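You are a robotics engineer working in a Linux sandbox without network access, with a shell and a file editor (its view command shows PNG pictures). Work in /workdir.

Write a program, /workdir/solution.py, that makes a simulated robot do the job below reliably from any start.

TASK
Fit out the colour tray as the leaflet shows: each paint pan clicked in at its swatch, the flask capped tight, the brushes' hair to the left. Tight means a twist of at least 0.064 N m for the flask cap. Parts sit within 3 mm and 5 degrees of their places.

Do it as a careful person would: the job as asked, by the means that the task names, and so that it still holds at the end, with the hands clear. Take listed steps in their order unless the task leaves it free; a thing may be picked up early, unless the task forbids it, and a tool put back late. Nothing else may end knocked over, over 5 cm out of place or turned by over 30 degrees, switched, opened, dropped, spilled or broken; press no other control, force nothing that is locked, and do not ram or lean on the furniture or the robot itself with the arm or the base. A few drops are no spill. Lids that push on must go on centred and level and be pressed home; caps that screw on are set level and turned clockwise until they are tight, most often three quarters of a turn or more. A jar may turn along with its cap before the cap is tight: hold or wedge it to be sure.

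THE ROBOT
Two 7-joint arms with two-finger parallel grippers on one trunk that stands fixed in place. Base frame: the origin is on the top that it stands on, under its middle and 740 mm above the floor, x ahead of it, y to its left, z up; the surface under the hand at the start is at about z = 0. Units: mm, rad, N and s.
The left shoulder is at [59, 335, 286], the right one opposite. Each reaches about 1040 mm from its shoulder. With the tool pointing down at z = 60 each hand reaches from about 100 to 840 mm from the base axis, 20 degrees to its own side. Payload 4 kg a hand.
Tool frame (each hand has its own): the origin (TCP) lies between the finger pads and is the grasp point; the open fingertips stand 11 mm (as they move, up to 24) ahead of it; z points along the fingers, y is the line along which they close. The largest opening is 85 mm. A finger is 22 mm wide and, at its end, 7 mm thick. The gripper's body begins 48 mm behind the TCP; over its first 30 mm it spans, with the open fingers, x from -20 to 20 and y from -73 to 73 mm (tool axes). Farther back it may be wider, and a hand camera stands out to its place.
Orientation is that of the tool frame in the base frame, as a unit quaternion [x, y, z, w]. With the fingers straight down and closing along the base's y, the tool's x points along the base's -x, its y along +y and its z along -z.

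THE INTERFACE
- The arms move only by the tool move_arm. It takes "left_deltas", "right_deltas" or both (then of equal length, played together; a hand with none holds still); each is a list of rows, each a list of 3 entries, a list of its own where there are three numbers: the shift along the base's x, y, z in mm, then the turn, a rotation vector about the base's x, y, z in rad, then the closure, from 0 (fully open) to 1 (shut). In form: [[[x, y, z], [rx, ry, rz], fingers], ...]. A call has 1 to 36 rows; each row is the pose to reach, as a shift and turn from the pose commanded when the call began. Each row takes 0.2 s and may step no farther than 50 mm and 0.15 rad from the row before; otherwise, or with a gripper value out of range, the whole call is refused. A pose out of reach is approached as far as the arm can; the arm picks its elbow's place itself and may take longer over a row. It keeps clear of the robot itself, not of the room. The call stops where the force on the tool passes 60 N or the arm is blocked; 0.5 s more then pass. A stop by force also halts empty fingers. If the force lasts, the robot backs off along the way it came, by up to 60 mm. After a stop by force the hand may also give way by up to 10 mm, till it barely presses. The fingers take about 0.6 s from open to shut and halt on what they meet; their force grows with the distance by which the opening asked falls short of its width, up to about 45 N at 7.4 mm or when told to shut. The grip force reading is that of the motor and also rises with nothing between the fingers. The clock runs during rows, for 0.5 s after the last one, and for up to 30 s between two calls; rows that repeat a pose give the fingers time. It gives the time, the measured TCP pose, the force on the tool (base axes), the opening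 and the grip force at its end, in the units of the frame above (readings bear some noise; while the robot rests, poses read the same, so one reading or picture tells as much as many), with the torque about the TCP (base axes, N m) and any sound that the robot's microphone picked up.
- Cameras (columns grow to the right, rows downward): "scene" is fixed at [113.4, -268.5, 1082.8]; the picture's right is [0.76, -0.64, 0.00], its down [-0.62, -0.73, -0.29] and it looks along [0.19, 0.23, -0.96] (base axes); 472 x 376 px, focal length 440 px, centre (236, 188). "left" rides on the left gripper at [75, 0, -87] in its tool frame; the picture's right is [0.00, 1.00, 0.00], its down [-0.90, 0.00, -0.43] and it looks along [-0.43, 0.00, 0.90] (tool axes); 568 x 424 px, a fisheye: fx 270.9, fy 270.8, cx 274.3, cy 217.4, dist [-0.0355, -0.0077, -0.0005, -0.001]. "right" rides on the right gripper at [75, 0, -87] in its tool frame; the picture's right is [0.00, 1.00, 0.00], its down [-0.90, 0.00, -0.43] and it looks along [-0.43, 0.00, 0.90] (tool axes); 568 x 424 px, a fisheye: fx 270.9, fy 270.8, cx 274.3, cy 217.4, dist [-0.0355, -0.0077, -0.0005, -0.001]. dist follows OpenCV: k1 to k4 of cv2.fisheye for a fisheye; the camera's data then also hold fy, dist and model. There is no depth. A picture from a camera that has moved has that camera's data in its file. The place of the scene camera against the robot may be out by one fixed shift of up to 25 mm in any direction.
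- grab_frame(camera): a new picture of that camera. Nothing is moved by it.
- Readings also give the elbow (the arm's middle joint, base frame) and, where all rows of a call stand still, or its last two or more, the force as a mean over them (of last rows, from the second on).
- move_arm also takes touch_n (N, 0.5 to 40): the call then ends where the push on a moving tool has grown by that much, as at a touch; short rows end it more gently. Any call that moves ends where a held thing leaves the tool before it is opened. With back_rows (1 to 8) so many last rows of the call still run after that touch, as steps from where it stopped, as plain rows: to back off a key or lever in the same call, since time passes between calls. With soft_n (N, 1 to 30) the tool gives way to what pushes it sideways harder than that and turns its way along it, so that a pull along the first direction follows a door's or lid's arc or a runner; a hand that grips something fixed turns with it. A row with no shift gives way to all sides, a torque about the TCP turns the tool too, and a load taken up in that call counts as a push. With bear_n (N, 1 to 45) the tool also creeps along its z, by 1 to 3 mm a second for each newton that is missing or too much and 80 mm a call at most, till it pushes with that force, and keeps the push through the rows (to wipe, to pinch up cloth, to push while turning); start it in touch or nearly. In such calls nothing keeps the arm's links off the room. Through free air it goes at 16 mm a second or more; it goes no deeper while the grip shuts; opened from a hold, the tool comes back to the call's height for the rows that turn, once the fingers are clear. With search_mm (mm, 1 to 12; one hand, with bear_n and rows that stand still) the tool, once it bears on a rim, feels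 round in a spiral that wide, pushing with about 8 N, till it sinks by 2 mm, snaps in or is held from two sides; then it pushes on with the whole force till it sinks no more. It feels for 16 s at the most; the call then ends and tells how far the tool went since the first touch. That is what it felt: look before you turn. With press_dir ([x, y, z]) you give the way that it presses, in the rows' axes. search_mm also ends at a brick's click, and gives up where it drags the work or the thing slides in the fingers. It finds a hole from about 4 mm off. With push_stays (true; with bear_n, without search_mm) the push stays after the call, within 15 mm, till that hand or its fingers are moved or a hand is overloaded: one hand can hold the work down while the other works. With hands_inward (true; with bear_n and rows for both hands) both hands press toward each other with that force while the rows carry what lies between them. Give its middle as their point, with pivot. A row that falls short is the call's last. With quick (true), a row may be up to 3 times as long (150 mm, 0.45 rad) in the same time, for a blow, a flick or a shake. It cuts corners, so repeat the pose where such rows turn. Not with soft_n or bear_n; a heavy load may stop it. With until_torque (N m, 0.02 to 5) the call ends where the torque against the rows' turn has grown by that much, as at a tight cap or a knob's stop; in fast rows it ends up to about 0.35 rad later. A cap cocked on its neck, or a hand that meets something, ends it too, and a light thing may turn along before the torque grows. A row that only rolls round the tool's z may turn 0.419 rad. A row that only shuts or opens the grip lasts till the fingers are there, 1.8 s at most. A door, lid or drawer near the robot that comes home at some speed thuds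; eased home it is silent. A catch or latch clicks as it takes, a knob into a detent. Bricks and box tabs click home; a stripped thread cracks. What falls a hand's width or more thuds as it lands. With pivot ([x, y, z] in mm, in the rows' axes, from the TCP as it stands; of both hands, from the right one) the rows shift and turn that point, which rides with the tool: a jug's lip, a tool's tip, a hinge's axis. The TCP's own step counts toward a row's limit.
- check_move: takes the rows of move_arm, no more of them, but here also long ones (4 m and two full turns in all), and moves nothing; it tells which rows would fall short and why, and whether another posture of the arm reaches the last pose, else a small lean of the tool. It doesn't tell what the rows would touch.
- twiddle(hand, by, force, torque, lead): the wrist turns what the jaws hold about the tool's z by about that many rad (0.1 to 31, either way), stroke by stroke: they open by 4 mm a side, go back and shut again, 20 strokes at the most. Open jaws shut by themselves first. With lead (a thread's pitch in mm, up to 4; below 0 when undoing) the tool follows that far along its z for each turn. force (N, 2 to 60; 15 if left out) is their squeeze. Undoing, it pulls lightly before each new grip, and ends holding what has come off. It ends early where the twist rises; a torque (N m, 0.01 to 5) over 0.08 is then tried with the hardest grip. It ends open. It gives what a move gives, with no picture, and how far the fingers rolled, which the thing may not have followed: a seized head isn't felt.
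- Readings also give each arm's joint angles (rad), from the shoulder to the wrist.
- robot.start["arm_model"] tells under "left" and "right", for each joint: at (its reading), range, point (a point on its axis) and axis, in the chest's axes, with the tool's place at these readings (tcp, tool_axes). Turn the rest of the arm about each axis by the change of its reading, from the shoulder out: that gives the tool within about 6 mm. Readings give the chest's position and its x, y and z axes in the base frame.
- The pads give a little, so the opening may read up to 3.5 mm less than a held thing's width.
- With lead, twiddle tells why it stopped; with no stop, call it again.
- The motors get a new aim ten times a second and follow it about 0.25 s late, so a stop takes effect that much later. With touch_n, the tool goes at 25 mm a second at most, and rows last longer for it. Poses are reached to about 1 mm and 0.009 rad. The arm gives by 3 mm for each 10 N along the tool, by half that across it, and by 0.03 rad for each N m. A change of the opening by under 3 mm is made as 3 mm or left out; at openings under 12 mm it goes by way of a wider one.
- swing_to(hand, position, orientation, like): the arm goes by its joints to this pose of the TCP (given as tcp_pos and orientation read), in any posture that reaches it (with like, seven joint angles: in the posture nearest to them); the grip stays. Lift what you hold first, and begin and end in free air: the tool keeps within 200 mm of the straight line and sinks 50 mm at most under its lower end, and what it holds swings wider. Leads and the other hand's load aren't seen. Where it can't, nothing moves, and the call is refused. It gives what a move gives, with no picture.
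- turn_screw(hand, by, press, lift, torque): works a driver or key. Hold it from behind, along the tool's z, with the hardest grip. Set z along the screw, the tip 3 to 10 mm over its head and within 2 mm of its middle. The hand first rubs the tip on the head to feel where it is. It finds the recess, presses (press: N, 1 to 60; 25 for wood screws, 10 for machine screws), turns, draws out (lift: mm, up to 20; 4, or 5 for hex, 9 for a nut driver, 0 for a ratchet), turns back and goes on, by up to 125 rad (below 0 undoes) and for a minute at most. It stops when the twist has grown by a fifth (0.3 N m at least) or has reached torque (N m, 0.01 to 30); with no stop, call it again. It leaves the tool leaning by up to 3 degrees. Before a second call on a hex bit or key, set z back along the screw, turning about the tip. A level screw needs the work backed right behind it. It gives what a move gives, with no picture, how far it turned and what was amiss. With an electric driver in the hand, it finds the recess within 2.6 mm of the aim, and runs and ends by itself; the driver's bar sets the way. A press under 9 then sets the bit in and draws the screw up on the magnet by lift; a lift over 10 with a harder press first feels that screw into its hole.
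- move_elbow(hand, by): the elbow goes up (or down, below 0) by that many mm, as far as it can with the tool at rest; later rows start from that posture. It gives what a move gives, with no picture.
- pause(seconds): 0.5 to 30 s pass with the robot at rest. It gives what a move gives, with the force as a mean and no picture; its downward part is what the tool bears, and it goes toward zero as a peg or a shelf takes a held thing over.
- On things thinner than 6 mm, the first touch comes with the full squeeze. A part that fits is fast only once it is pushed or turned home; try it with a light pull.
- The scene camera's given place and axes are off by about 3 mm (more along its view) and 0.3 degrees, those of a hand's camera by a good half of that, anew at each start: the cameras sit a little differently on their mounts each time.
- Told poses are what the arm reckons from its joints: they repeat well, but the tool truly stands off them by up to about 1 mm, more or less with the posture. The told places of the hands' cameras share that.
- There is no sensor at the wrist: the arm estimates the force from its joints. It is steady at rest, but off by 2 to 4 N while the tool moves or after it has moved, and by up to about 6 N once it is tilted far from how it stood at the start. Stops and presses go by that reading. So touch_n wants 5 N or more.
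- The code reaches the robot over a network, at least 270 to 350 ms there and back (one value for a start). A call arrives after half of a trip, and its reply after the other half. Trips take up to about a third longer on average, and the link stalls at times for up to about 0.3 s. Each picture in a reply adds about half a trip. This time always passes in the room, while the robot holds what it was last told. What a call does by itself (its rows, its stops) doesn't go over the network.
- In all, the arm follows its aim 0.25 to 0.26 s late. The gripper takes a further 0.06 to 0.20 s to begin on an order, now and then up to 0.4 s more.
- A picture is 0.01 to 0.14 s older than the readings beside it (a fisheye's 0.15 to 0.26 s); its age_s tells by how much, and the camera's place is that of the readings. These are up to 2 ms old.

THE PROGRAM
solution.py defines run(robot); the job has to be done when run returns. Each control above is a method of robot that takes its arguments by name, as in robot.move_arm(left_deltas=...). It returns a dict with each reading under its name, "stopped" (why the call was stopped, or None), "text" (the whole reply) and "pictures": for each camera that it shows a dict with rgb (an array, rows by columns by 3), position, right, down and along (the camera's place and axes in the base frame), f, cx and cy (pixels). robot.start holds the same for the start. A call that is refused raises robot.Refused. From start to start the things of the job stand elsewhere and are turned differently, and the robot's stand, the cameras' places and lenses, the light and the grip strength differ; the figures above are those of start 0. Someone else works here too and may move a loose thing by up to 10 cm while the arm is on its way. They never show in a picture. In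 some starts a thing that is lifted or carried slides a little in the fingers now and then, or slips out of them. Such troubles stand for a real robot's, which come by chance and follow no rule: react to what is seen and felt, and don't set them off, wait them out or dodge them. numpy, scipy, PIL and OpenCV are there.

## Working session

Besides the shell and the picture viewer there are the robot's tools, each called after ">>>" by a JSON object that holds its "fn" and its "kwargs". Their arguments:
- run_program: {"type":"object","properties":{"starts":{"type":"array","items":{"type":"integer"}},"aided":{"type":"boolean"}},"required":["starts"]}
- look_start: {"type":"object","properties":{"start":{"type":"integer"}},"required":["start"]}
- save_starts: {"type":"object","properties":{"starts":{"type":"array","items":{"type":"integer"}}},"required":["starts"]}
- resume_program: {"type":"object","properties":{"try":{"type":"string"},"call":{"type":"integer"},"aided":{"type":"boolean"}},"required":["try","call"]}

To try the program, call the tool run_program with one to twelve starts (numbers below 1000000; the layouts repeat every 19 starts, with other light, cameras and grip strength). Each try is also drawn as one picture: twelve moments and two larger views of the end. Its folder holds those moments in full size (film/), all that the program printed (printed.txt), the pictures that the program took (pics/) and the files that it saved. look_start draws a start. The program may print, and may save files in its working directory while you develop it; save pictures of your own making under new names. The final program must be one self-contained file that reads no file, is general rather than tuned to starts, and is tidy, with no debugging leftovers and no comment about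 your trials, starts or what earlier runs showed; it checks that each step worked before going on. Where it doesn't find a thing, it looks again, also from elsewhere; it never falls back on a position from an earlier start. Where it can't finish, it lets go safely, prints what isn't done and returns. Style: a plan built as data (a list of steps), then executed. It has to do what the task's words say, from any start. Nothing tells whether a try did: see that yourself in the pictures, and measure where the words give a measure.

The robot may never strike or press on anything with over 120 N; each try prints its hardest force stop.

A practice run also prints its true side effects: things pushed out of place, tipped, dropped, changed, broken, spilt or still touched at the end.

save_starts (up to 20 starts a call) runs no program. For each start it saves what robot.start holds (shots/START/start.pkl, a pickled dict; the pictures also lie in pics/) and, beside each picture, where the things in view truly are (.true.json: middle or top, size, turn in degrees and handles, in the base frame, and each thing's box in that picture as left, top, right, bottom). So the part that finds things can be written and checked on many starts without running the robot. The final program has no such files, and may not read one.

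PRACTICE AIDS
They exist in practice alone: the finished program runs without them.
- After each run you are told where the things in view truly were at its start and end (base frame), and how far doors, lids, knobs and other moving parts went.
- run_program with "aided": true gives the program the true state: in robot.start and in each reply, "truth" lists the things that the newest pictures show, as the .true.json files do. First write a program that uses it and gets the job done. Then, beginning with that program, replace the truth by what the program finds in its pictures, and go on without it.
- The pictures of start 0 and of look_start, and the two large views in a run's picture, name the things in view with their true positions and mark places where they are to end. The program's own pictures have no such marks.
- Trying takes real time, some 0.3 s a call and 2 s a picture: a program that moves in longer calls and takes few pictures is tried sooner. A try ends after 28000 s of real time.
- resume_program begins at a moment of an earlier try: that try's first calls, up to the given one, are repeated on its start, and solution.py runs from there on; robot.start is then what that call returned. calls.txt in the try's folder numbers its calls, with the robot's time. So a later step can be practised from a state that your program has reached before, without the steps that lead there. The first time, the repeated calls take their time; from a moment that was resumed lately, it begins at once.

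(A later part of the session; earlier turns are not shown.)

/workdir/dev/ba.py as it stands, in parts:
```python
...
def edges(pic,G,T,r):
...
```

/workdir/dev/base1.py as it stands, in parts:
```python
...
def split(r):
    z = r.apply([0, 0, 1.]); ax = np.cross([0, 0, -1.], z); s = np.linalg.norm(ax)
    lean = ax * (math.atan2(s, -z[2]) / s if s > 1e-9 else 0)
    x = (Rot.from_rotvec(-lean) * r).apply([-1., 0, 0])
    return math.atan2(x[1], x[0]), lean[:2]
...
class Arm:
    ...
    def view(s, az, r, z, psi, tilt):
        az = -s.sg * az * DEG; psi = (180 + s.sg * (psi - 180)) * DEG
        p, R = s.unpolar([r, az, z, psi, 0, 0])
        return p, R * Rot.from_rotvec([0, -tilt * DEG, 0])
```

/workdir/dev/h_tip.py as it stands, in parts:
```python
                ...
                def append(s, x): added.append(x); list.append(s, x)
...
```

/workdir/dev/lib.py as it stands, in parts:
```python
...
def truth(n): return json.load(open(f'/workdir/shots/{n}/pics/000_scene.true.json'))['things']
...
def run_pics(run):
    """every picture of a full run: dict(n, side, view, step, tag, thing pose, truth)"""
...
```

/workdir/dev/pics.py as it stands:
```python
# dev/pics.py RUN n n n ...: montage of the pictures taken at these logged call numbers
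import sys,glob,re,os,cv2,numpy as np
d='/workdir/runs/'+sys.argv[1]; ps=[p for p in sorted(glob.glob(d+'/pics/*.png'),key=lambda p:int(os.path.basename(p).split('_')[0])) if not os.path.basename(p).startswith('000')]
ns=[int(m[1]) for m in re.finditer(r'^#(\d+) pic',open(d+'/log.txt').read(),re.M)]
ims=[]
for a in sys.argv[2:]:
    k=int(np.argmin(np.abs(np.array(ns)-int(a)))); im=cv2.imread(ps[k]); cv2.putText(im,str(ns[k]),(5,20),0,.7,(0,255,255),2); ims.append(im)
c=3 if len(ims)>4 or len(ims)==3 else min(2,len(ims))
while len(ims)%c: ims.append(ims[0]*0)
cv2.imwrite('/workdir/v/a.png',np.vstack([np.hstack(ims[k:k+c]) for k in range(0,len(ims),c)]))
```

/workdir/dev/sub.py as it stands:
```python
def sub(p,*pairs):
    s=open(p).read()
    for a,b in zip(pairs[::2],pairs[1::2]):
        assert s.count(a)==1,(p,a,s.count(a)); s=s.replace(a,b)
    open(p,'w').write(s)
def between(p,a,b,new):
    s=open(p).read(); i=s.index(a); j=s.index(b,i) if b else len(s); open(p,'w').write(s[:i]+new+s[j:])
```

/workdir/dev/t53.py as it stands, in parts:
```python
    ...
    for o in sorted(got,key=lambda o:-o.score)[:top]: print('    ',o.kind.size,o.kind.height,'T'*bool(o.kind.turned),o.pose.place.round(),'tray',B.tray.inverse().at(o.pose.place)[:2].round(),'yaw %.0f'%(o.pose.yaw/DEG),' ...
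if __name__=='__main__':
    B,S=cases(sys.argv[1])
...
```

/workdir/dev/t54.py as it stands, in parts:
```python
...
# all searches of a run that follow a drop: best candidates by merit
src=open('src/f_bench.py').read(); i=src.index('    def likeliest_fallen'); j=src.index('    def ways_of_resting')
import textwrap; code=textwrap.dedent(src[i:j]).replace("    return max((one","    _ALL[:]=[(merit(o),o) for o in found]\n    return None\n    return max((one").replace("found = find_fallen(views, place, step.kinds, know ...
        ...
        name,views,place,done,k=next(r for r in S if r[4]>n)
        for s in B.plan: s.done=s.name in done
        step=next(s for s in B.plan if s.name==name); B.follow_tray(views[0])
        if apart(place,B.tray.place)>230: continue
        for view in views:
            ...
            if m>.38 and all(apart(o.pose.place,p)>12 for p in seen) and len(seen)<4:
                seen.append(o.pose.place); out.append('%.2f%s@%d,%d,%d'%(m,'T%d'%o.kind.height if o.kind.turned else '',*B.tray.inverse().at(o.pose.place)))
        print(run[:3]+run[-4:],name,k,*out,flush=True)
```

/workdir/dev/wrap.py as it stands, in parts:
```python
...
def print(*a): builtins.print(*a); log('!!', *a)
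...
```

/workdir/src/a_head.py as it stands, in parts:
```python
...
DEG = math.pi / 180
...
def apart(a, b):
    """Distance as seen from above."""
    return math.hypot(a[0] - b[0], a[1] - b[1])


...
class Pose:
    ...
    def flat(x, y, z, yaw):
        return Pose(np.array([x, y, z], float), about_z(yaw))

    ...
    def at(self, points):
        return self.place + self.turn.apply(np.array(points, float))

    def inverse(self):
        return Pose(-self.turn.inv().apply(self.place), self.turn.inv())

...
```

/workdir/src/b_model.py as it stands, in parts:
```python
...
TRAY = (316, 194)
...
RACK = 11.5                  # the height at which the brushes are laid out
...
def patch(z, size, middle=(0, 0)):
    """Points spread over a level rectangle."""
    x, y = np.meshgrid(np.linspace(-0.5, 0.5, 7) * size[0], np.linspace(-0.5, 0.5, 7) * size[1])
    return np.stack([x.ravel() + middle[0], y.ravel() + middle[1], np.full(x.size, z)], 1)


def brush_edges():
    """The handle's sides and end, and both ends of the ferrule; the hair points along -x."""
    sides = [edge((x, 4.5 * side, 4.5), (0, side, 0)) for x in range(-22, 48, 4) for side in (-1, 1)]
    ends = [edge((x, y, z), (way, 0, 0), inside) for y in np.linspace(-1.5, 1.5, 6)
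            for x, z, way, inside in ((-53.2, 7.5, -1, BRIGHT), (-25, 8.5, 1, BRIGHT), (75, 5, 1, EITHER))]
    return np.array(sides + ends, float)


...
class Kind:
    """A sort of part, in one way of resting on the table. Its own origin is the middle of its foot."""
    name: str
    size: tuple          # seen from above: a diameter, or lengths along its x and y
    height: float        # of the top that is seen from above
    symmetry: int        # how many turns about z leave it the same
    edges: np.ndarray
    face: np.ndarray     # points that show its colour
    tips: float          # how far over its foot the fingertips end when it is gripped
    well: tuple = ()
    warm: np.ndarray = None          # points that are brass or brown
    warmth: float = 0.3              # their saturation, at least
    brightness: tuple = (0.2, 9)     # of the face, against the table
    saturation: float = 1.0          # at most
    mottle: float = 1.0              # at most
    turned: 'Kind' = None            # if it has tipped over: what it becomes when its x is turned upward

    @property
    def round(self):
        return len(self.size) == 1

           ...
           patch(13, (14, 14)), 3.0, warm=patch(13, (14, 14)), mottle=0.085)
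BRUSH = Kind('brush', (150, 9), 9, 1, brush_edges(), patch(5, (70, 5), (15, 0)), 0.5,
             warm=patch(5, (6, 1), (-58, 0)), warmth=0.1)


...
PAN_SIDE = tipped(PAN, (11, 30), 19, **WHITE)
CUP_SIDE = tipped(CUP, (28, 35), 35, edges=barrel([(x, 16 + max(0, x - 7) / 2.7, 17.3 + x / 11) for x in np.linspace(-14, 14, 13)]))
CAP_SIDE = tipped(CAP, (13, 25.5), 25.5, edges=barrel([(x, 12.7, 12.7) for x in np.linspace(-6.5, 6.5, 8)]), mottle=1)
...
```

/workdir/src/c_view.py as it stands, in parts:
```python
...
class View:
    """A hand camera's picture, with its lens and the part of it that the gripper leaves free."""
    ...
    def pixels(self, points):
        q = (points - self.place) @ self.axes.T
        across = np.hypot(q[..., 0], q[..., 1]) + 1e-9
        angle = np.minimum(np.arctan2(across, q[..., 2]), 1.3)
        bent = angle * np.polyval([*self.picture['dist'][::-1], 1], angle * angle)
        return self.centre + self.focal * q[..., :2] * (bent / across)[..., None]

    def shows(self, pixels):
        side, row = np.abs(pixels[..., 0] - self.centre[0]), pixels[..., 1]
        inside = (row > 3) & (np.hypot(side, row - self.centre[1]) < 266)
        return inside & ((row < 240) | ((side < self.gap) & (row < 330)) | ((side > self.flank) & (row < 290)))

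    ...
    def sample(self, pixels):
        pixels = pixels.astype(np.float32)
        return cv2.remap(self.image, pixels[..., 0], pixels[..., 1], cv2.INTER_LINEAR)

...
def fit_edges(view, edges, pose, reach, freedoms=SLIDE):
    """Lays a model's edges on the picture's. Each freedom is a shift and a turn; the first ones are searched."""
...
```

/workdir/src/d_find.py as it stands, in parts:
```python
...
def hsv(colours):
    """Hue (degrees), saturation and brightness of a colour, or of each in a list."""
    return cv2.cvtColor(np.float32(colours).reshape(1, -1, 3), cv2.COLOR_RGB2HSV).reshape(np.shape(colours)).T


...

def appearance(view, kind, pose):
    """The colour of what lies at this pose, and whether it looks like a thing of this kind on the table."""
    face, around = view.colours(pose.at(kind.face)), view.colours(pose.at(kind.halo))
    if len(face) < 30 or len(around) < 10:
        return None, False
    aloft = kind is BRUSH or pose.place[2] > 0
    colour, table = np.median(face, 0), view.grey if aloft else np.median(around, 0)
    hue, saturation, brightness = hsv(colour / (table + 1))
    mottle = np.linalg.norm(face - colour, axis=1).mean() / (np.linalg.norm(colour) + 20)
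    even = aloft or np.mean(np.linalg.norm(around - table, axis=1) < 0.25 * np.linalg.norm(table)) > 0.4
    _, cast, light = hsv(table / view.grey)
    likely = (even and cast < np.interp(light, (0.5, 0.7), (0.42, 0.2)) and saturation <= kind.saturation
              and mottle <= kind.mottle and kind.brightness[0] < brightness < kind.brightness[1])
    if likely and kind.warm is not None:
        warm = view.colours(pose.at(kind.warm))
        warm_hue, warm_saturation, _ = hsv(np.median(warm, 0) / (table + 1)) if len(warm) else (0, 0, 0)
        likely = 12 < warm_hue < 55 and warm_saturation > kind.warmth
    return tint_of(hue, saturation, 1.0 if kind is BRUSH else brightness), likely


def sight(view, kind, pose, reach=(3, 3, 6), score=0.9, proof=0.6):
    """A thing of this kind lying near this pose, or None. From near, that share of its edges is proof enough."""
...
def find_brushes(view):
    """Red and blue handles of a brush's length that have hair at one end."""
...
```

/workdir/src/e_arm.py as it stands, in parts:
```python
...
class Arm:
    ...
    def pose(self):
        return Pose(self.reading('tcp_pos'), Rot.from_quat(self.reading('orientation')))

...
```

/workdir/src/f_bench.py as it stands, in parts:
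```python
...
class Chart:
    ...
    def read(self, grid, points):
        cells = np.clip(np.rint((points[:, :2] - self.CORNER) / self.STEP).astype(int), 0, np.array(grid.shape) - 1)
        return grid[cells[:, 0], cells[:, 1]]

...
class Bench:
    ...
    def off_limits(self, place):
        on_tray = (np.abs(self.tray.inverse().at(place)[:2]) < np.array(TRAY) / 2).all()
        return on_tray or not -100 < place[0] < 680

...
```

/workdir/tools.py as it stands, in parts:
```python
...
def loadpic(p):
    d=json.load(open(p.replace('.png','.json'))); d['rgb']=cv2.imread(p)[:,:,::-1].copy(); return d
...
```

View /workdir/v/a.png

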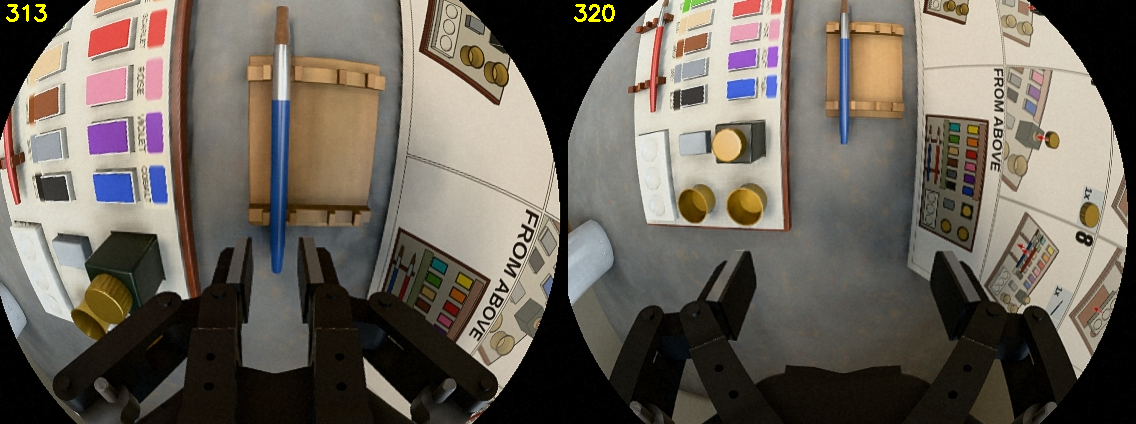

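```bash
cd /workdir && cat > dev/t56.py <<'EOF'
# collect crops of all views showing the brushes at their starting places
exec(open('dev/lib.py').read())
cv2.setNumThreads(1); import warnings; warnings.simplefilter('ignore')
rows=[]
for run in sys.argv[2:]:
    T=[t for t in truth(int(run.split('start')[1])%19) if 'brush' in t['name']]
    P=run_pics(run); first={}
    for t in T:
        name=t['name'].split()[0]+' brush'; ks=[i for i,p in enumerate(P) if p['step']==name and p['tag']=='pick']
        if not ks: continue
        for p in P[:ks[0]+1]:
            v=p['view']; pose=Pose.flat(*t['centre'][:2],RACK,t['yaw']*DEG)
            if p['tag']=='held' or (p['tag']=='pick' and 'brush' not in p['step']): continue
            if v.shows(v.pixels(pose.at(BRUSH.edges[:,:3]))).mean()>.8 and np.linalg.norm(v.place-pose.place)<520:
                rows.append((run,p['n'],p['tag'],p['step'],name,v.path,(v.place,v.axes,v.gap,v.flank),(*t['centre'][:2],t['yaw'])))
pickle.dump(rows,open(sys.argv[1],'wb')); print(len(rows))
EOF
(timeout 550 python dev/t56.py v/br1.pkl $(cd runs; ls -d 029_* 030_*) & timeout 550 python dev/t56.py v/br2.pkl $(cd runs; ls -d 031_* 034_*); wait)
```

```text
348
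433
```

```bash
cd /workdir && cat > dev/t57.py <<'EOF'
exec(open('dev/lib.py').read())
cv2.setNumThreads(1); import warnings; warnings.simplefilter('ignore')
ROWS=pickle.load(open('v/br1.pkl','rb'))+pickle.load(open('v/br2.pkl','rb'))
def load(r):
    v=View(loadpic(r[5]),85,np.zeros(6)); v.place,v.axes,v.gap,v.flank=r[6]; return v,Pose.flat(*r[7][:2],RACK,r[7][2]*DEG)
if __name__=='__main__':
    rng=np.random.default_rng(1); ims=[]
    sel=[r for r in ROWS if r[2]=='pick'][:6]+[r for r in ROWS if r[3] is None and r[0] in('034_start2034','030_start2020','034_start2037')]
    for r in sel[:36]:
        v,pose=load(r); x,y=np.meshgrid(np.arange(-90,125,.5),np.arange(22,-22,-.5)); P=pose.at(np.dstack([x,y,0*x+5]).reshape(-1,3)).reshape(*x.shape,3)
        a=v.sample(v.pixels(P)).clip(0,255).astype(np.uint8)[...,::-1].copy(); cv2.putText(a,'%s %d d%d'%(r[0][-4:],r[1],np.linalg.norm(v.place-pose.place)),(300,12),0,.4,(0,255,255),1)
        for X in range(-75,76,25): a[-6:,int((X+90)*2)]=(0,255,0)
        ims.append(a)
    while len(ims)%3: ims.append(a*0)
    cv2.imwrite('v/a.png',np.vstack([np.hstack(ims[k:k+3]) for k in range(0,len(ims),3)]))
EOF
timeout 300 python dev/t57.py
```

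```text
(no output)
```

View /workdir/v/a.png

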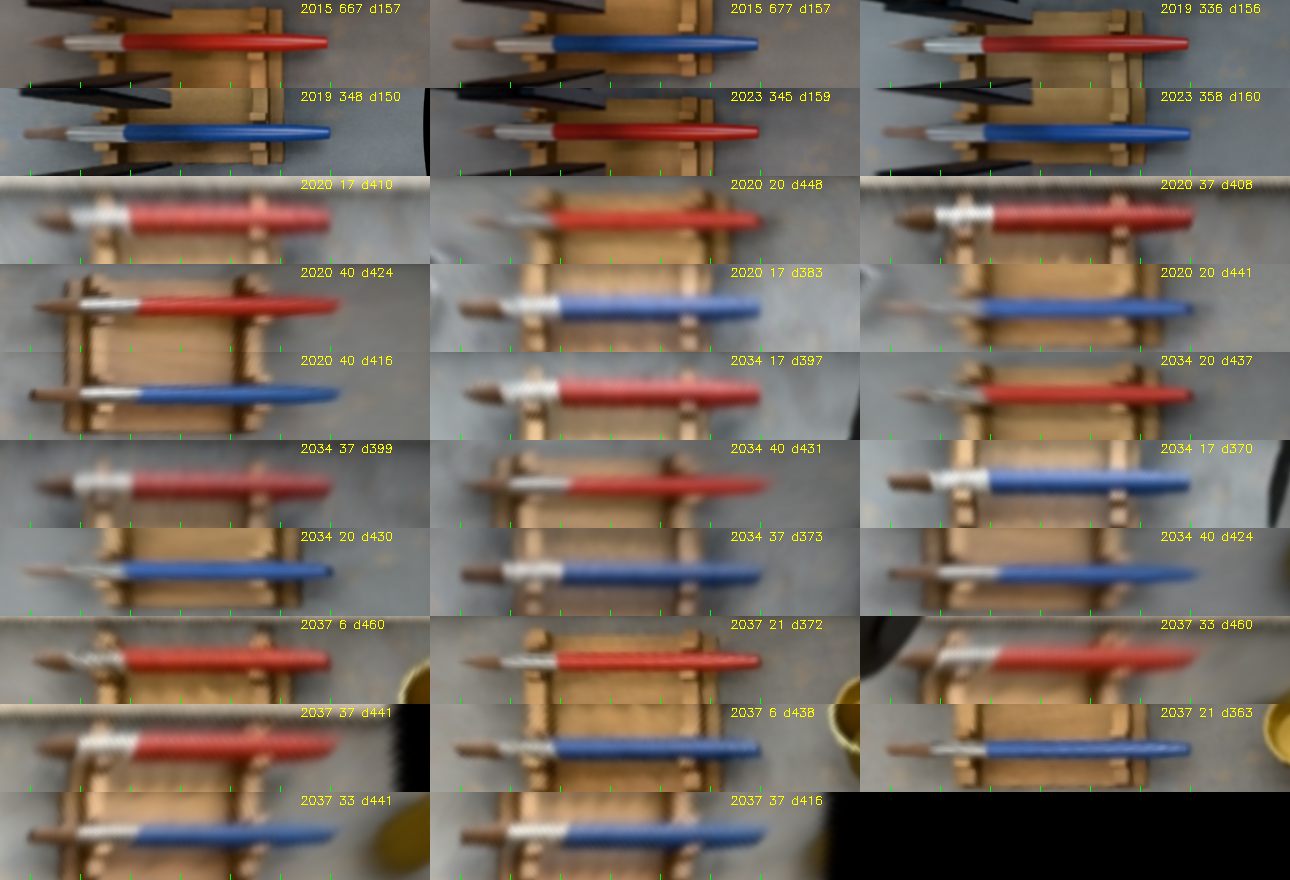

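```bash
cd /workdir && cat > dev/t58.py <<'EOF'
exec(open('dev/t57.py').read().split("if __name__")[0])
def bar(view,pose,side=8,x0=-70,x1=-31):
    pts=np.array([[(x,y,5) for x in np.linspace(x0,x1,14)] for y in (-side,0,side)],float)
    px=view.pixels(pose.at(pts.reshape(-1,3)).reshape(pts.shape)); a,m,b=view.sample(px); ok=view.shows(px).all(0)
    d=np.minimum(np.linalg.norm(m-a,axis=1),np.linalg.norm(m-b,axis=1))/(np.linalg.norm(m,axis=1)+20)
    e=np.sqrt(np.maximum(0,((m-a)*(m-b)).sum(1)))/(np.linalg.norm(m,axis=1)+20)
    return (np.median(d[ok]),np.median(e[ok]),np.mean(e[ok])) if ok.sum()>6 else (np.nan,)*3
out=[]
for r in ROWS:
    v,pose=load(r); o=[np.linalg.norm(v.place-pose.place)]
    for p in (pose,pose*Pose.flat(48,0,0,math.pi)):
        f=fit_edges(v,BRUSH.edges,p,np.array([6,5,2.])); t,lk=appearance(v,BRUSH,f.pose)
        o+=[f.share,f.seen,lk,*bar(v,f.pose)]
    out.append(o)
pickle.dump(np.array(out,float),open('v/br3.pkl','wb'))
A=np.array(out,float)
for lo,hi in ((0,210),(210,330),(330,400),(400,520)):
    a=A[(A[:,0]>lo)&(A[:,0]<hi)]; print(lo,hi,len(a),'likely true %.2f flip %.2f'%(a[:,3].mean(),a[:,9].mean()))
    for k,n in ((1,'share'),(4,'d'),(5,'e'),(6,'em')): print('  ',n,np.nanpercentile(a[:,k],[0,2,10,50]),'flip',np.nanpercentile(a[:,k+6],[50,90,98,100]),'nan',np.isnan(a[:,k]).sum(),np.isnan(a[:,k+6]).sum())
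EOF
timeout 550 python dev/t58.py
```

```text
0 210 56 likely true 1.00 flip 0.09
   share [0.61 0.67 0.69 0.87] flip [0.63 0.67 0.72 0.75] nan 0 0
   d [0.23 0.25 0.27 0.35] flip [0.03 0.04 0.05 0.07] nan 11 2
   e [0.27 0.3  0.31 0.38] flip [0.   0.01 0.01 0.01] nan 11 2
   em [0.26 0.31 0.33 0.38] flip [0.01 0.02 0.02 0.02] nan 11 2
210 330 149 likely true 0.89 flip 0.00
   share [0.27 0.44 0.54 0.74] flip [0.62 0.74 0.91 0.94] nan 0 0
   d [0.07 0.09 0.14 0.28] flip [0.02 0.03 0.04 0.05] nan 3 33
   e [0.   0.   0.14 0.35] flip [0.   0.02 0.03 0.03] nan 3 33
   em [0.06 0.07 0.17 0.39] flip [0.01 0.03 0.06 0.06] nan 3 33
330 400 290 likely true 0.90 flip 0.00
   share [0.38 0.43 0.54 0.7 ] flip [0.62 0.83 0.92 0.95] nan 0 0
   d [0.06 0.1  0.14 0.22] flip [0.02 0.04 0.06 0.08] nan 27 88
   e [0.   0.   0.   0.24] flip [0.   0.02 0.03 0.03] nan 27 88
   em [0.06 0.08 0.14 0.3 ] flip [0.01 0.03 0.05 0.1 ] nan 27 88
400 520 286 likely true 0.80 flip 0.02
   share [0.43 0.46 0.52 0.76] flip [0.65 0.89 0.97 0.98] nan 0 0
   d [0.06 0.08 0.11 0.22] flip [0.02 0.06 0.11 0.14] nan 33 105
   e [0.   0.   0.   0.19] flip [0.   0.01 0.02 0.03] nan 33 105
   em [0.04 0.08 0.15 0.26] flip [0.01 0.03 0.05 0.11] nan 33 105
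```

```bash
cd /workdir && cp -r src /tmp/src_034 && cat > /tmp/e2.py <<'EOF'
exec(open('dev/sub.py').read())
sub('src/b_model.py',
'''BRUSH = Kind('brush', (150, 9), 9, 1, brush_edges(), patch(5, (70, 5), (15, 0)), 0.5,
             warm=patch(5, (6, 1), (-58, 0)), warmth=0.1)
''','''BRUSH = Kind('brush', (150, 9), 9, 1, brush_edges(), patch(5, (70, 5), (15, 0)), 0.5)
''',
'''    warm: np.ndarray = None          # points that are brass or brown
    warmth: float = 0.3              # their saturation, at least
''','''    warm: np.ndarray = None          # points that are brass
''')
sub('src/d_find.py',
'''def appearance(view, kind, pose):
''','''def tuft_contrast(view, pose):
    """How clearly a thin, dull bar lies where a brush at this pose has its ferrule and hair; middling if hidden."""
    points = [(x, y, 5) for y in (-8, 0, 8) for x in range(-70, -30, 3)]
    pixels = view.pixels(pose.at(points)).reshape(3, -1, 2)
    (left, middle, right), seen = view.sample(pixels), view.shows(pixels).all(0)
    contrast = np.sqrt(np.maximum(0, ((middle - left) * (middle - right)).sum(1))) / (middle.sum(1) + 35)
    dull = hsv(middle[-4:].mean(0) / view.grey)[1] < 0.4
    return dull * contrast[seen].mean() if seen.sum() > 6 else 0.045


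def wrong_way_round(view, pose):
    return tuft_contrast(view, pose) < tuft_contrast(view, pose * Pose.flat(48, 0, 0, math.pi)) + 0.023


def appearance(view, kind, pose):
''',
'''    if len(face) < 30 or len(around) < 10:
''','''    if len(face) < 30 or len(around) < 10 or (kind is BRUSH and wrong_way_round(view, pose)):
''',
'warm_saturation > kind.warmth','warm_saturation > 0.3')
EOF
python /tmp/e2.py; cat > dev/t59.py <<'EOF'
exec(open('dev/t57.py').read().split("if __name__")[0])
out=[]; bad=[]
for r in ROWS[int(sys.argv[1])::2]:
    v,pose=load(r); o=[np.linalg.norm(v.place-pose.place)]
    for p in (pose,pose*Pose.flat(48,0,0,math.pi)): o.append(sight(v,BRUSH,p,(7,7,3),proof=.4) is not None)
    F=find_brushes(v); o.append(any(apart(f.pose.place,pose.place)<12 for f in F)); out.append(o)
    T=[t for t in truth(int(r[0].split('start')[1])%19) if 'brush' in t['name']]
    bad+=['%s#%d(%d,%d)'%(r[0][-4:],r[1],*f.pose.place[:2]) for f in F if min(apart(f.pose.place,t['centre']) for t in T)>14]
    if r[2]=='pick' and not o[1]: print('close miss',r[:2],r[4])
A=np.array(out,float)
for lo,hi in ((0,210),(210,330),(330,400),(400,520)):
    a=A[(A[:,0]>lo)&(A[:,0]<hi)]; print(lo,hi,len(a),'true %.2f flip %.3f found %.2f'%tuple(a[:,1:].mean(0)))
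print(sorted(set(bad)))
EOF
(timeout 550 python dev/t59.py 0 > /tmp/o1.txt 2>&1 & timeout 550 python dev/t59.py 1 > /tmp/o2.txt 2>&1; wait); cat /tmp/o1.txt /tmp/o2.txt
```

```text
0 210 31 true 1.00 flip 0.000 found 1.00
210 330 76 true 0.91 flip 0.000 found 0.87
330 400 138 true 0.96 flip 0.000 found 0.88
400 520 146 true 0.95 flip 0.000 found 0.71
['2015#156(432,74)', '2019#41(333,-19)', '2023#358(368,-133)', '2034#303(287,89)', '2034#348(286,61)']
0 210 25 true 1.00 flip 0.000 found 1.00
210 330 73 true 0.97 flip 0.000 found 0.89
330 400 152 true 0.99 flip 0.000 found 0.89
400 520 140 true 0.95 flip 0.007 found 0.78
['2015#156(432,74)', '2019#211(332,-23)', '2028#370(436,-34)', '2034#309(285,80)', '2034#337(291,79)', '2036#572(439,33)']
```

```bash
cd /workdir && python - <<'EOF'
exec(open('dev/sub.py').read())
sub('src/f_bench.py','< np.array(TRAY) / 2).all()','< np.array(TRAY) / 2 + 4).all()')
s=open('dev/t54.py').read()
s=s.replace("        for s in B.plan: s.done","        if 'brush' not in name: continue\n        for s in B.plan: s.done").replace("if apart(place,B.tray.place)>230: continue","").replace("out.append('%.2f%s@%d,%d,%d'%(m,'T%d'%o.kind.height if o.kind.turned else '',*B.tray.inverse().at(o.pose.place)))","out.append('%.2f@%d,%d,%d y%d'%(m,*o.pose.place,o.pose.yaw/DEG))")
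open('dev/t60.py','w').write(s)
EOF
grep -l "brush: \(test drop\|it slipped\)" runs/0[23]*/log.txt; for r in $(grep -l "brush: \(test drop\|it slipped\)" runs/03*/log.txt); do grep -A60 "brush: \(test drop\|it slipped\)" $r | grep "fallen" | head -3; done; timeout 500 python dev/t60.py $(grep -l "brush: \(test drop\|it slipped\)" runs/03*/log.txt | cut -d/ -f2)
```

```text
runs/021_start29/log.txt
runs/032_start2021/log.txt
runs/032_start2027/log.txt
runs/032_start2028/log.txt
runs/033_start2027/log.txt
   fallen 5 views at [454.9  -5.7  34.5] ('[443.7   8.1   1. ] -97.2', (150, 9), 9, '0.75', 'tilt 0')
   fallen 5 views at [444.    7.3   0. ] ('[442.9   7.5   1. ] -97.2', (150, 9), 9, '0.76', 'tilt 0')
   fallen 5 views at [442.9   7.8   0. ] ('[443.5   6.3   1. ] -97.2', (150, 9), 9, '0.79', 'tilt 0')
   fallen 5 views at [455.5  20.1  89.8] ('[430.   24.4   1. ] -72.0', (150, 9), 9, '0.75', 'tilt 0')
   fallen 5 views at [429.9  24.    0. ] ('[429.9  23.2   1. ] -72.0', (150, 9), 9, '0.78', 'tilt 0')
   fallen 5 views at [452.6 -54.9  58.4] ('[453.4 -39.3   1. ] -93.6', (150, 9), 9, '0.75', 'tilt 0')
   fallen 5 views at [456.2 -38.6   0. ] ('[453.6 -38.2   1. ] -93.6', (150, 9), 9, '0.73', 'tilt 0')
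   fallen 5 views at [322.   33.9  48.5] None
   fallen 5 views at [322.   33.9  48.5] ('[327.6 -32.3  28. ] 100.8', (150, 9), 9, '0.60', 'tilt 0')
   fallen 5 views at [400. 300.   0.] ('[349.2 329.6   1. ] -32.4', (150, 9), 9, '0.77', 'tilt 0')
0322021 blue brush 391 0.75@443,8,1 y-97
0322027 red brush 440 0.75@429,22,0 y-71 0.55@414,70,0 y-71 0.46@420,-87,19 y93 0.44@399,127,19 y-79
0322028 red brush 575 0.75@453,-39,1 y-93 0.46@458,-10,1 y-93 0.40@441,-115,24 y90
0332027 blue brush 1275 0.62@323,17,28 y-82
```

```bash
cd /workdir && python dev/pics.py 033_start2027 1275 1281
```

```text
(no output)
```

View /workdir/v/a.png

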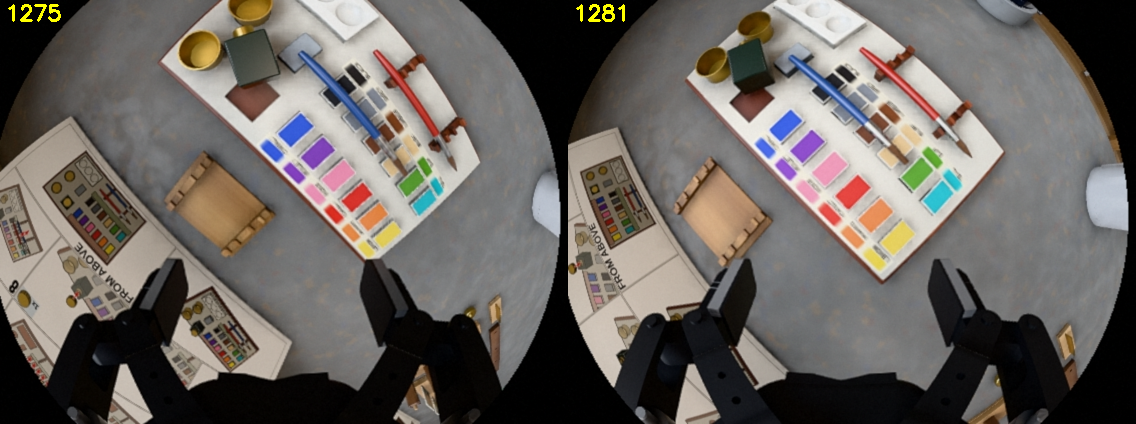

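```bash
cd /workdir && awk '/== pink pan/,/== purple/' runs/034_start2038/log.txt | grep -v "check\|vias\| pic \|w 8[45]\." | sed 's/\[.head pan[^]]*\]\]*//' | cut -c1-190 | head -60; grep -m1 "head pan" runs/034_start2038/log.txt | cut -c1-300
```

```text
== pink pan cpu 46
#117 224.2 l 15  [459.4 329.6 480.4] [-220.1    0.1] w 41.3 F [-0.3  1.5  2.3] Mz 0.0  '] q [ -8  14 -12  58   2 107  37]
   take [ 96.4 178.1   0. ] 61.7 (19, 30) q0.95 6 right w 30 lean 0 direct
#119 230.3 r 24  [152.9 162.5 138.2] [-134.5   -0. ] w 44.1 F [-0.4  1.1  0.3] Mz 0.04  '] q [ 80  35   1  89   0  55 -32]
#120 232.3 r 6  [ 96.3 177.7  52.1] [-118.6    0.3] w 44.1 F [-1.2  0.5  0.2] Mz 0.04  '] q [ 84  43  -2  92   2  43 -26]
   sight ('[ 96.3 176.9   0. ] 60.1', 'share 0.99', array([ 41., -18.,  24.]))
#122 234.7 r 2 {'touch_n': 12} [ 96.9 176.7  30.3] [-119.6   -0.2] w 44.1 F [-0.9  0.6 -0.1] Mz 0.06  '] q [ 84  46  -2  92   2  41 -27]
#123 235.9 r 1  [ 96.8 176.9  30.9] [-119.6   -0.2] w 30.0 F [-0.9  0.5  0.1] Mz 0.05  '] q [ 83  46  -2  92   2  41 -27]
#125 241.8 r 24  [292.6  14.4  69. ] [89.3 -0.2] w 21.1 F [0.4 0.  0.4] Mz -0.02 stopped in row 24 (right hand): the held thing left the tool '] q [  80   37   36  112  -33   41 -114]
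!! pink pan: it slipped out of the fingers
#126 242.9 r 1  [292.7  14.8 110.3] [89.4 -0.3] w 21.1 F [ 0.4  0.5 -1. ] Mz -0.2  '] q [  83   33   39  110  -29   46 -118]
   tray True share 0.96 seen 0.69 dz -0.0
   things purple  485,292 q98/9; blue pa 156,179 q96/10; teal pa 217,230 q112/14; green p 240,286 q102/12; buff pa 229,167 q105/14; umber p 286,288 q99/11; grey pa 166,267 q97/13; black p 35
   fallen 5 views at [261.9  40.1  41.3] ('[296.8 -21.9  16. ] 21.2', (19, 30), 11, '0.60', 'tilt 0')
   take [296.8 -21.9  16. ] 21.2 (25, 36) q0.84R 4 right w 36 lean 0 staged
#146 271.7 r 6  [296.6 -23.2  67.6] [-158.8   -0.2] w 49.1 F [-0.6 -0.7  0.9] Mz -0.03  '] q [ 64  32  16 116 -16  33 -14]
#147 273.7 r 2 {'touch_n': 12} [297.  -21.   40.7] [-158.9    0.1] w 49.1 F [0.  0.4 0.3] Mz 0.13  '] q [ 63  35  15 117 -18  28 -13]
#148 275.6 r 1  [297.5 -21.1  42.2] [-158.9    0.3] w 31.2 F [0.2 1.2 2.8] Mz 0.05  '] q [ 63  35  15 117 -18  28 -13]
#150 281.0 r 14  [ 360.2 -241.    45.1] [-179.9   -0.2] w 30.4 F [0.4 0.6 0.8] Mz 0.08  '] q [ 28  30  16 131 -22  21   6]
#151 283.0 r 1 {'touch_n': 6} [ 360.4 -240.3   24.6] [-179.9   -0.2] w 30.4 F [-0.2  0.9  1.5] Mz -0.01 stopped in row 1 (right hand): touch '] q [ 26  33  13 131 -24  17   8]
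#152 284.5 r 2  [ 360.  -240.2   59.6] [-179.8   -0.1] w 41.3 F [0.3 0.3 0.3] Mz -0.14  '] q [ 30  27  18 130 -20  24   5]
   tray True share 0.99 seen 0.83 dz -0.1
   things purple  485,292 q98/9; blue pa 156,179 q95/12; teal pa 217,230 q112/15; green p 240,286 q102/13; buff pa 229,167 q105/16; umber p 286,288 q99/11; grey pa 166,267 q96/14; black p 35
   fallen 5 views at [ 360. -240.    0.] ('[ 357.5 -240.8    0.1] 0.0', (19, 30), 11, '0.91', 'tilt 0')
   take [ 358.2 -240.3    0. ] -1.1 (19, 30) q1.12 5 right w 30 lean -32 staged
#172 318.2 r 16  [ 371.3 -241.1   53.7] [-180.9  -31.1] w 43.7 F [-3.8  2.7  4.5] Mz 0.32  '] q [ 30  49  32 100 -26  70  14]
   sight ('[ 358.  -240.3    0. ] -1.7', 'share 0.98', array([-1., -0., 25.]))
#174 320.5 r 2 {'touch_n': 12} [ 371.1 -239.6   46.4] [-181.5  -29.1] w 43.7 F [-3.9  3.1  1.4] Mz 0.18 stopped in row 2 (right hand): touch '] q [ 30  48  31 102 -27  67  14]
!! pink pan: the fingers met something on the way down
#175 321.7 r 2  [ 371.1 -240.4  110.3] [-181.5  -29.4] w 43.7 F [-1.2  2.6  0.1] Mz 0.11  '] q [ 31  41  33 100 -22  75  11]
   tray True share 0.99 seen 0.82 dz -0.1
   things purple  485,292 q98/9; blue pa 156,179 q95/14; teal pa 217,230 q112/17; green p 240,286 q102/14; buff pa 229,167 q105/18; umber p 286,288 q99/11; grey pa 166,267 q96/15; black p 35
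   fallen 5 views at [ 358.2 -240.3    0. ] ('[ 359.1 -241.1    1. ] 0.0', (19, 30), 11, '0.92', 'tilt 0')
   take [ 358.3 -240.6    0. ] -1.5 (19, 30) q1.12 5 right w 19 lean 0 staged
#195 355.8 r 7  [ 357.6 -240.8   52.9] [88.5  0.2] w 31.6 F [0.1 1.3 0.4] Mz -0.09  '] q [ 56  38  56 132 -56  37 -49]
   sight ('[ 358.  -240.5    0. ] -1.6', 'share 0.73', array([ 8.,  3., 25.]))
#197 358.3 r 2 {'touch_n': 12} [ 358.7 -240.3   26.6] [88.5  0.2] w 31.6 F [-0.8 -0.9  0.5] Mz 0.18  '] q [ 52  41  50 133 -63  34 -43]
#198 359.8 r 1  [ 358.8 -240.3   27. ] [88.5  0. ] w 18.7 F [-0.4 -0.6  0.6] Mz 0.1  '] q [ 52  41  50 132 -62  35 -43]
#200 367.2 r 13  [ 360.4 -239.8   46.9] [-210.4   -0.1] w 18.7 F [-0.6  0.6  0.2] Mz 0.04  '] q [ 43  33  37 131 -44  28   0]
#201 369.4 r 1 {'touch_n': 6} [ 359.5 -239.6   27. ] [-210.4   -0. ] w 18.7 F [-1.1  0.4  1.4] Mz -0.04 stopped in row 1 (right hand): touch '] q [ 40  35  33 132 -50  24   4]
#202 370.9 r 2  [ 359.6 -239.4   62.6] [-210.4    0.1] w 30.0 F [-0.6  0.  -0.3] Mz 0.02  '] q [ 46  31  41 131 -41  30  -3]
   take [ 360. -240.    0.] 60.0 (19, 30) q0.97 2 right w 30 lean 36 staged
#204 373.9 r 5  [ 419.7 -243.6  109.4] [-232.8    8.8] w 43.3 F [1.2 0.8 0.2] Mz -0.02  '] q [ 62  34  59 121 -34  39 -34]
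#205 376.4 r move_elbow0 {'hand': 'right', 'by': 150} [ 419.4 -243.8  109.2] [-232.5    8.9] w 43.3 F [0.6 0.  0.7] Mz 0.0  ['right hand out of reach, approached as far as the arm can: row 1
#206 379.3 r 9  [ 388.1 -241.8  111. ] [67.2 32.9] w 43.3 F [ 0.5  0.2 -1.7] Mz -0.03  '] q [  61   45   46  103   -7   65 -126]
#207 381.2 r 5  [ 367.3 -227.9   51.5] [59.9 36.2] w 43.3 F [ 0.2  1.7 -1.3] Mz -0.01  '] q [  59   54   43  101  -14   65 -131]
   sight ('[ 359.9 -239.3    0. ] 59.9', 'share 1.00', array([-3., -1., 25.]))
#209 383.7 r 2 {'touch_n': 12} [ 367.5 -227.4   26.3] [60.  36.2] w 43.3 F [-0.2  1.   0.2] Mz 0.09  '] q [  58   57   41  101  -15   62 -132]
#210 385.3 r 1  [ 367.1 -227.2   26.6] [60.1 36. ] w 30.0 F [0.2 1.1 0. ] Mz -0.09  '] q [  59   57   41  101  -15   62 -132]
#212 396.1 r 21  [399.  -77.1 141.6] [-198.8    0.2] w 30.0 F [-0.7  0.4  0.1] Mz 0.02  '] q [ 45  26  12 105  -6  48 -48]
#213 397.8 r 4  [336.8 -84.7 125.8] [-167.7  -10.4] w 30.0 F [-0.2  1.8  0.5] Mz 0.11  '] q [ 37  28   0 107  -6  53 -20]
#214 399.2 r 3  [ 308.5 -124.9  114.2] [-144.5  -19.1] w 30.0 F [-0.8  1.4 -0.1] Mz 0.23  '] q [ 35  31  -3 108   0  59  -4]
#215 402.1 r 10  [ 380.  -245.7   49.6] [-90.1 -37.8] w 30.0 F [ 0.4 -0.1 -0.7] Mz -0.02  '] q [ 38  45  -3 111  36  56  19]
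#216 404.3 r 1 {'touch_n': 6} [ 379.5 -245.6   30.3] [-90.1 -37.8] w 30.0 F [0.9 0.8 0.3] Mz -0.01 stopped in row 1 (right hand): touch '] q [ 38  47  -2 111  37  54  18]
#217 405.9 r 2  [ 379.3 -245.4   65.2] [-90.2 -37.7] w 41.0 F [ 1.5  2.  -1.5] Mz -0.21  '] q [ 37  43  -3 111  35  58  21]
   take [ 380. -260.    0.] -90.0 (11, 30) q1.05 2 right w 30 lean -32 staged
#219 408.9 r 6  [ 313.6 -284.1  109.7] [-122.7  -36.8] w 44.1 F [-0.8  1.8 -1.2] Mz 0.13  '] q [ 28  35   0 113  18  65  14]
#220 411.0 r 6  [ 261.2 -273.1  109.8] [-163.8  -35.5] w 44.1 F [-1.9  2.   0.5] Mz 0.2  '] q [ 19  33   4 116  -1  64   2]
#221 413.2 r 6  [ 279.9 -238.2  109.9] [-212.9  -33.7] w 44.1 F [-1.7  2.5  1. ] Mz 0.19  '] q [  7  31  10 121 -24  60 -11]
#222 415.1 r 5  [ 349.5 -253.3  110.5] [-253.5  -32.8] w 44.1 F [-1.3  1.7  2.5] Mz -0.07  '] q [  0  30  17 124 -43  56 -21]
#1 1.4 l move_elbow0 {'hand': 'left', 'by': 150} [426.3 172.6 294.6] [0. 0.] w 85.0 F [0.9 0.3 0.3] Mz -0.03  ['left hand out of reach, approached as far as the arm can: row 1', 'head pan, tilt: [-0.326, 1.119]'] q [ -6  17 -39  92  11  74 145]
```

```bash
cd /workdir && awk '/== front cup/,/== flask/' runs/034_start2036/log.txt | grep -v "check\|vias\| pic \|w 8[45]\." | cut -c1-170 | head -50
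```

```text
== front cup cpu 86
   take [ 285.5 -331.2    0. ] 0.0 (37.5,) q1.05 4 left w 37.5 lean -23 staged
#407 738.5 l 10  [ 285.1 -322.6   67.3] [-89.7 -22.9] w 50.8 F [-0.5 -1.   0.7] Mz 0.0   q [  72   51   10   76  -30   33 -135]
   sight ('[ 286.6 -331.5    0. ] 0.0', 'share 0.74', array([43., 34., -7.]))
#409 741.2 l 2 {'touch_n': 12} [ 286.9 -322.5   32.2] [-90.2 -22.8] w 50.8 F [ 0.3 -0.5  2. ] Mz 0.15   q [  71   55    8   77  -31   30 -132]
#410 743.1 l 1  [ 286.9 -322.5   32.4] [-90.2 -22.8] w 35.9 F [ 0.1 -1.   1.9] Mz 0.2   q [  71   55    8   77  -31   30 -132]
#412 747.5 l 17  [ 280.1 -317.    96.9] [-94.3 -23.2] w 29.2 F [ 0.5 -0.6  0.2] Mz -0.02 stopped in row 4 (left hand): the held thing left the tool  q [  71   48    8   7
!! front cup: it slipped out of the fingers
#413 748.5 l 1  [ 280.5 -316.5  109.9] [-94.2 -23.2] w 29.2 F [ 0.4 -0.8  0.3] Mz 0.1   q [  71   47    9   76  -28   38 -132]
#415 754.4 l 23  [459.  330.4 479.5] [-28.   -0.1] w 29.2 F [ 0.  -0.1  0.1] Mz 0.03   q [  27   15   42   60  -10  108 -141]
   tray False None
   things flask 153,-155 q91/11; flask c 152,-244 q119/16; red bru 524,20 q77/4; blue br 479,20 q98/7 MISSING ['front cup']
   fallen 5 views at [ 285.5 -331.2    0. ] ('[ 283.  -377.9    2. ] 0.0', (33,), 28, '0.87', 'tilt 0')
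   take [ 284.4 -379.3    0. ] 90.9 (28, 35) q0.74 5 left w 35 lean -32 staged
#434 784.3 l 18  [ 380.1 -280.5  164. ] [-80.2 -27.4] w 48.1 F [ 0.1 -0.3  0.1] Mz 0.12   q [  64   42   12   78  -31   38 -135]
#435 787.1 l 6  [ 283.9 -371.2   75.2] [-89.2 -31.9] w 48.1 F [-1.2 -0.3  0.4] Mz 0.21   q [  69   53    4   75  -36   24 -129]
   sight ('[ 285.4 -383.8    0. ] 101.4', 'share 0.41', array([39., 38., 24.]))
#437 790.1 l 3 {'touch_n': 12} [ 283.4 -374.6   31.5] [-78.6 -31.9] w 48.1 F [-0.1  0.7  2.7] Mz 0.11   q [  75   57    8   77  -39   17 -138]
#438 791.6 l 1  [ 283.6 -374.7   31.3] [-78.7 -31.9] w 36.5 F [-0.9 -0.4  2.8] Mz 0.15   q [  75   57    8   77  -39   17 -138]
#439 792.8 l 1  [ 283.6 -374.6   31.2] [-78.7 -31.9] w 48.1 F [-0.9 -0.1  2.5] Mz 0.15   q [  75   57    8   77  -39   17 -138]
!! front cup: the fingers did not close on it
#440 794.0 l 2  [ 284.  -374.5  110.2] [-78.7 -31.8] w 48.1 F [-0.1 -0.2 -0.3] Mz 0.11   q [  78   50   15   76  -37   26 -143]
#442 800.1 l 24  [458.7 330.1 480.4] [-25.   0.] w 48.1 F [ 0.2 -1.6  1.2] Mz -0.17   q [  31   15   48   59  -12  108 -143]
   tray False None
   things flask 153,-155 q91/11; flask c 152,-244 q120/17; red bru 524,20 q77/4; blue br 479,20 q98/7 MISSING ['front cup']
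   fallen 5 views at [ 284.4 -379.3    0. ] ('[ 281.9 -376.7    2. ] 0.0', (33,), 28, '0.83', 'tilt 0')
   take [ 283.6 -377.2    0. ] -84.9 (28, 35) q0.77 5 right w 28 lean -8 staged
#460 825.6 r 11  [ 286.3 -376.6   78.1] [-174.8   -8. ] w 41.6 F [ 1.8  0.1 -0.3] Mz -0.14   q [ 13  23  30 137 -17  30  35]
   sight ('[ 282.7 -376.2    0. ] -87.7', 'share 0.68', array([40., 37., 25.]))
#462 828.6 r 2 {'touch_n': 12} [ 285.5 -376.3   34.4] [-177.5   -8. ] w 41.6 F [1.2 1.3 0.4] Mz 0.0   q [  6  31  21 139 -25  21  39]
#463 830.0 r 1  [ 285.7 -376.2   34.6] [-177.5   -8. ] w 27.5 F [1.3 1.2 0.5] Mz 0.0   q [  6  31  21 139 -25  21  39]
#465 834.4 r 7  [ 342.5 -318.4   54.7] [-150.4   -8. ] w 27.5 F [ 1.1 -1.2 -0.3] Mz -0.05   q [ 22  30  22 129 -15  30  41]
#466 836.4 r 1 {'touch_n': 6} [ 343.1 -317.9   34.7] [-150.5   -8. ] w 27.5 F [-0.1  1.4  0.7] Mz -0.02 stopped in row 1 (right hand): touch  q [ 20  33  20 130 -17  26  
#467 837.8 r 2  [ 342.9 -318.8   70.1] [-150.4   -7.8] w 38.9 F [ 1.1  0.4 -0.8] Mz -0.07   q [ 23  27  23 129 -13  32  39]
   take [ 340. -320.    0.] -60.0 (28, 35) q0.95 2 right w 35 lean -32 staged
#469 841.4 r 11  [ 316.2 -339.7  109.3] [-217.6  -26.1] w 48.1 F [ 1.6 -0.4  0.4] Mz -0.08   q [ 13  33  38 119 -28  64   7]
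#470 843.4 r 6  [ 343.2 -326.7   75.9] [-239.8  -31.6] w 48.1 F [ 1.1  2.9 -0.9] Mz 0.22   q [  5  41  38 118 -42  67   2]
   sight ('[ 337.4 -323.1    0. ] -62.6', 'share 0.46', array([41., 37.,  6.]))
#472 846.5 r 2 {'touch_n': 12} [ 341.9 -331.4   31. ] [-242.8  -32.2] w 48.1 F [ 2.5 -0.5  0.3] Mz 0.15   q [  1  47  34 119 -48  62   7]
#473 848.4 r 1  [ 341.9 -331.4   31.3] [-242.7  -32.2] w 34.8 F [ 2.4 -0.4  0.6] Mz 0.15   q [  1  47  34 119 -48  62   7]
#475 855.2 r 7  [ 450.8 -338.8   65.7] [-261.9   -7.3] w 34.8 F [ 0.3  2.1 -1. ] Mz 0.05   q [ 25  40  48 115 -48  50 -29]
#476 856.5 r 2  [ 464.1 -347.1   66.7] [-269.3    2.3] w 34.8 F [-0.1  2.6 -1.5] Mz -0.17   q [ 35  43  55 114 -47  46 -42]
#477 858.7 r move_elbow0 {'hand': 'right', 'by': 150} [ 464.3 -347.3   66.7] [-269.3    2.2] w 34.8 F [ 1.8  0.9 -1.3] Mz 0.01  ['right hand out of reach, approached as f
#478 860.1 r 3  [ 449.4 -358.8   65.7] [79.3 17.2] w 34.8 F [ 1.8  1.3 -0.4] Mz -0.07   q [ 35  40  39 113 -13  38 -92]
#479 862.5 r 8  [ 342.7 -334.6   51.2] [59.7 42.1] w 34.8 F [ 1.2  2.  -0.1] Mz -0.07   q [  56   57   49  112  -12   56 -122]
#480 864.5 r 1 {'touch_n': 6} [ 342.8 -334.5   29.9] [59.7 42.1] w 34.8 F [3.  1.1 1.2] Mz -0.31 stopped in row 1 (right hand): touch  q [  55   59   47  112  -13   54 -1
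#481 866.1 r 2  [ 342.5 -334.4   64.7] [59.7 41.9] w 45.9 F [1.5 2.1 0.6] Mz -0.17   q [  56   55   50  112  -11   57 -121]
   tray False None
   things front c 336,-343 q109/5; flask 153,-155 q96/14; flask c 152,-244 q120/20; red bru 524,20 q77/4; blue br 479,20 q98/7 MISSING []
   fallen 5 views at [ 340. -340.    0.] ('[ 337.5 -342.5    0.1] 0.0', (37.5,), 28, '1.22', 'tilt 0')
```

```bash
cd /workdir && sed -i 's/CUP_SIDE = tipped(CUP, (28, 35), 35,/CUP_SIDE = tipped(CUP, (28, 36), 35,/' src/b_model.py && grep -n "pic" runs/021_start22/log.txt | head -24 | tr '\n' ' ' | cut -c1-600; python dev/pics.py 021_start22 17 37 40 44 48 52
```

```text
4:#6 pic right [('colour t', [345.0, -6.0, 17.0], -88.0, 0)] 6:#9 pic right [('colour t', [345.0, -6.0, 17.0], -88.0, 0)] 8:#12 pic right [('colour t', [345.0, -6.0, 17.0], -88.0, 0)] 11:#15 pic right [('colour t', [345.0, -6.0, 17.0], -88.0, 0)] 14:#18 pic right [('colour t', [345.0, -6.0, 17.0], -88.0, 0)] 18:#23 pic left [('colour t', [345.0, -6.0, 17.0], -88.0, 0)] 20:#26 pic left [('colour t', [345.0, -6.0, 17.0], -88.0, 0)] 22:#29 pic left [('colour t', [345.0, -6.0, 17.0], -88.0, 0)] 26:#33 pic left [('colour t', [345.0, -6.0, 17.0], -88.0, 0)] 29:#36 pic left [('colour t', [345.0, -6.0
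```

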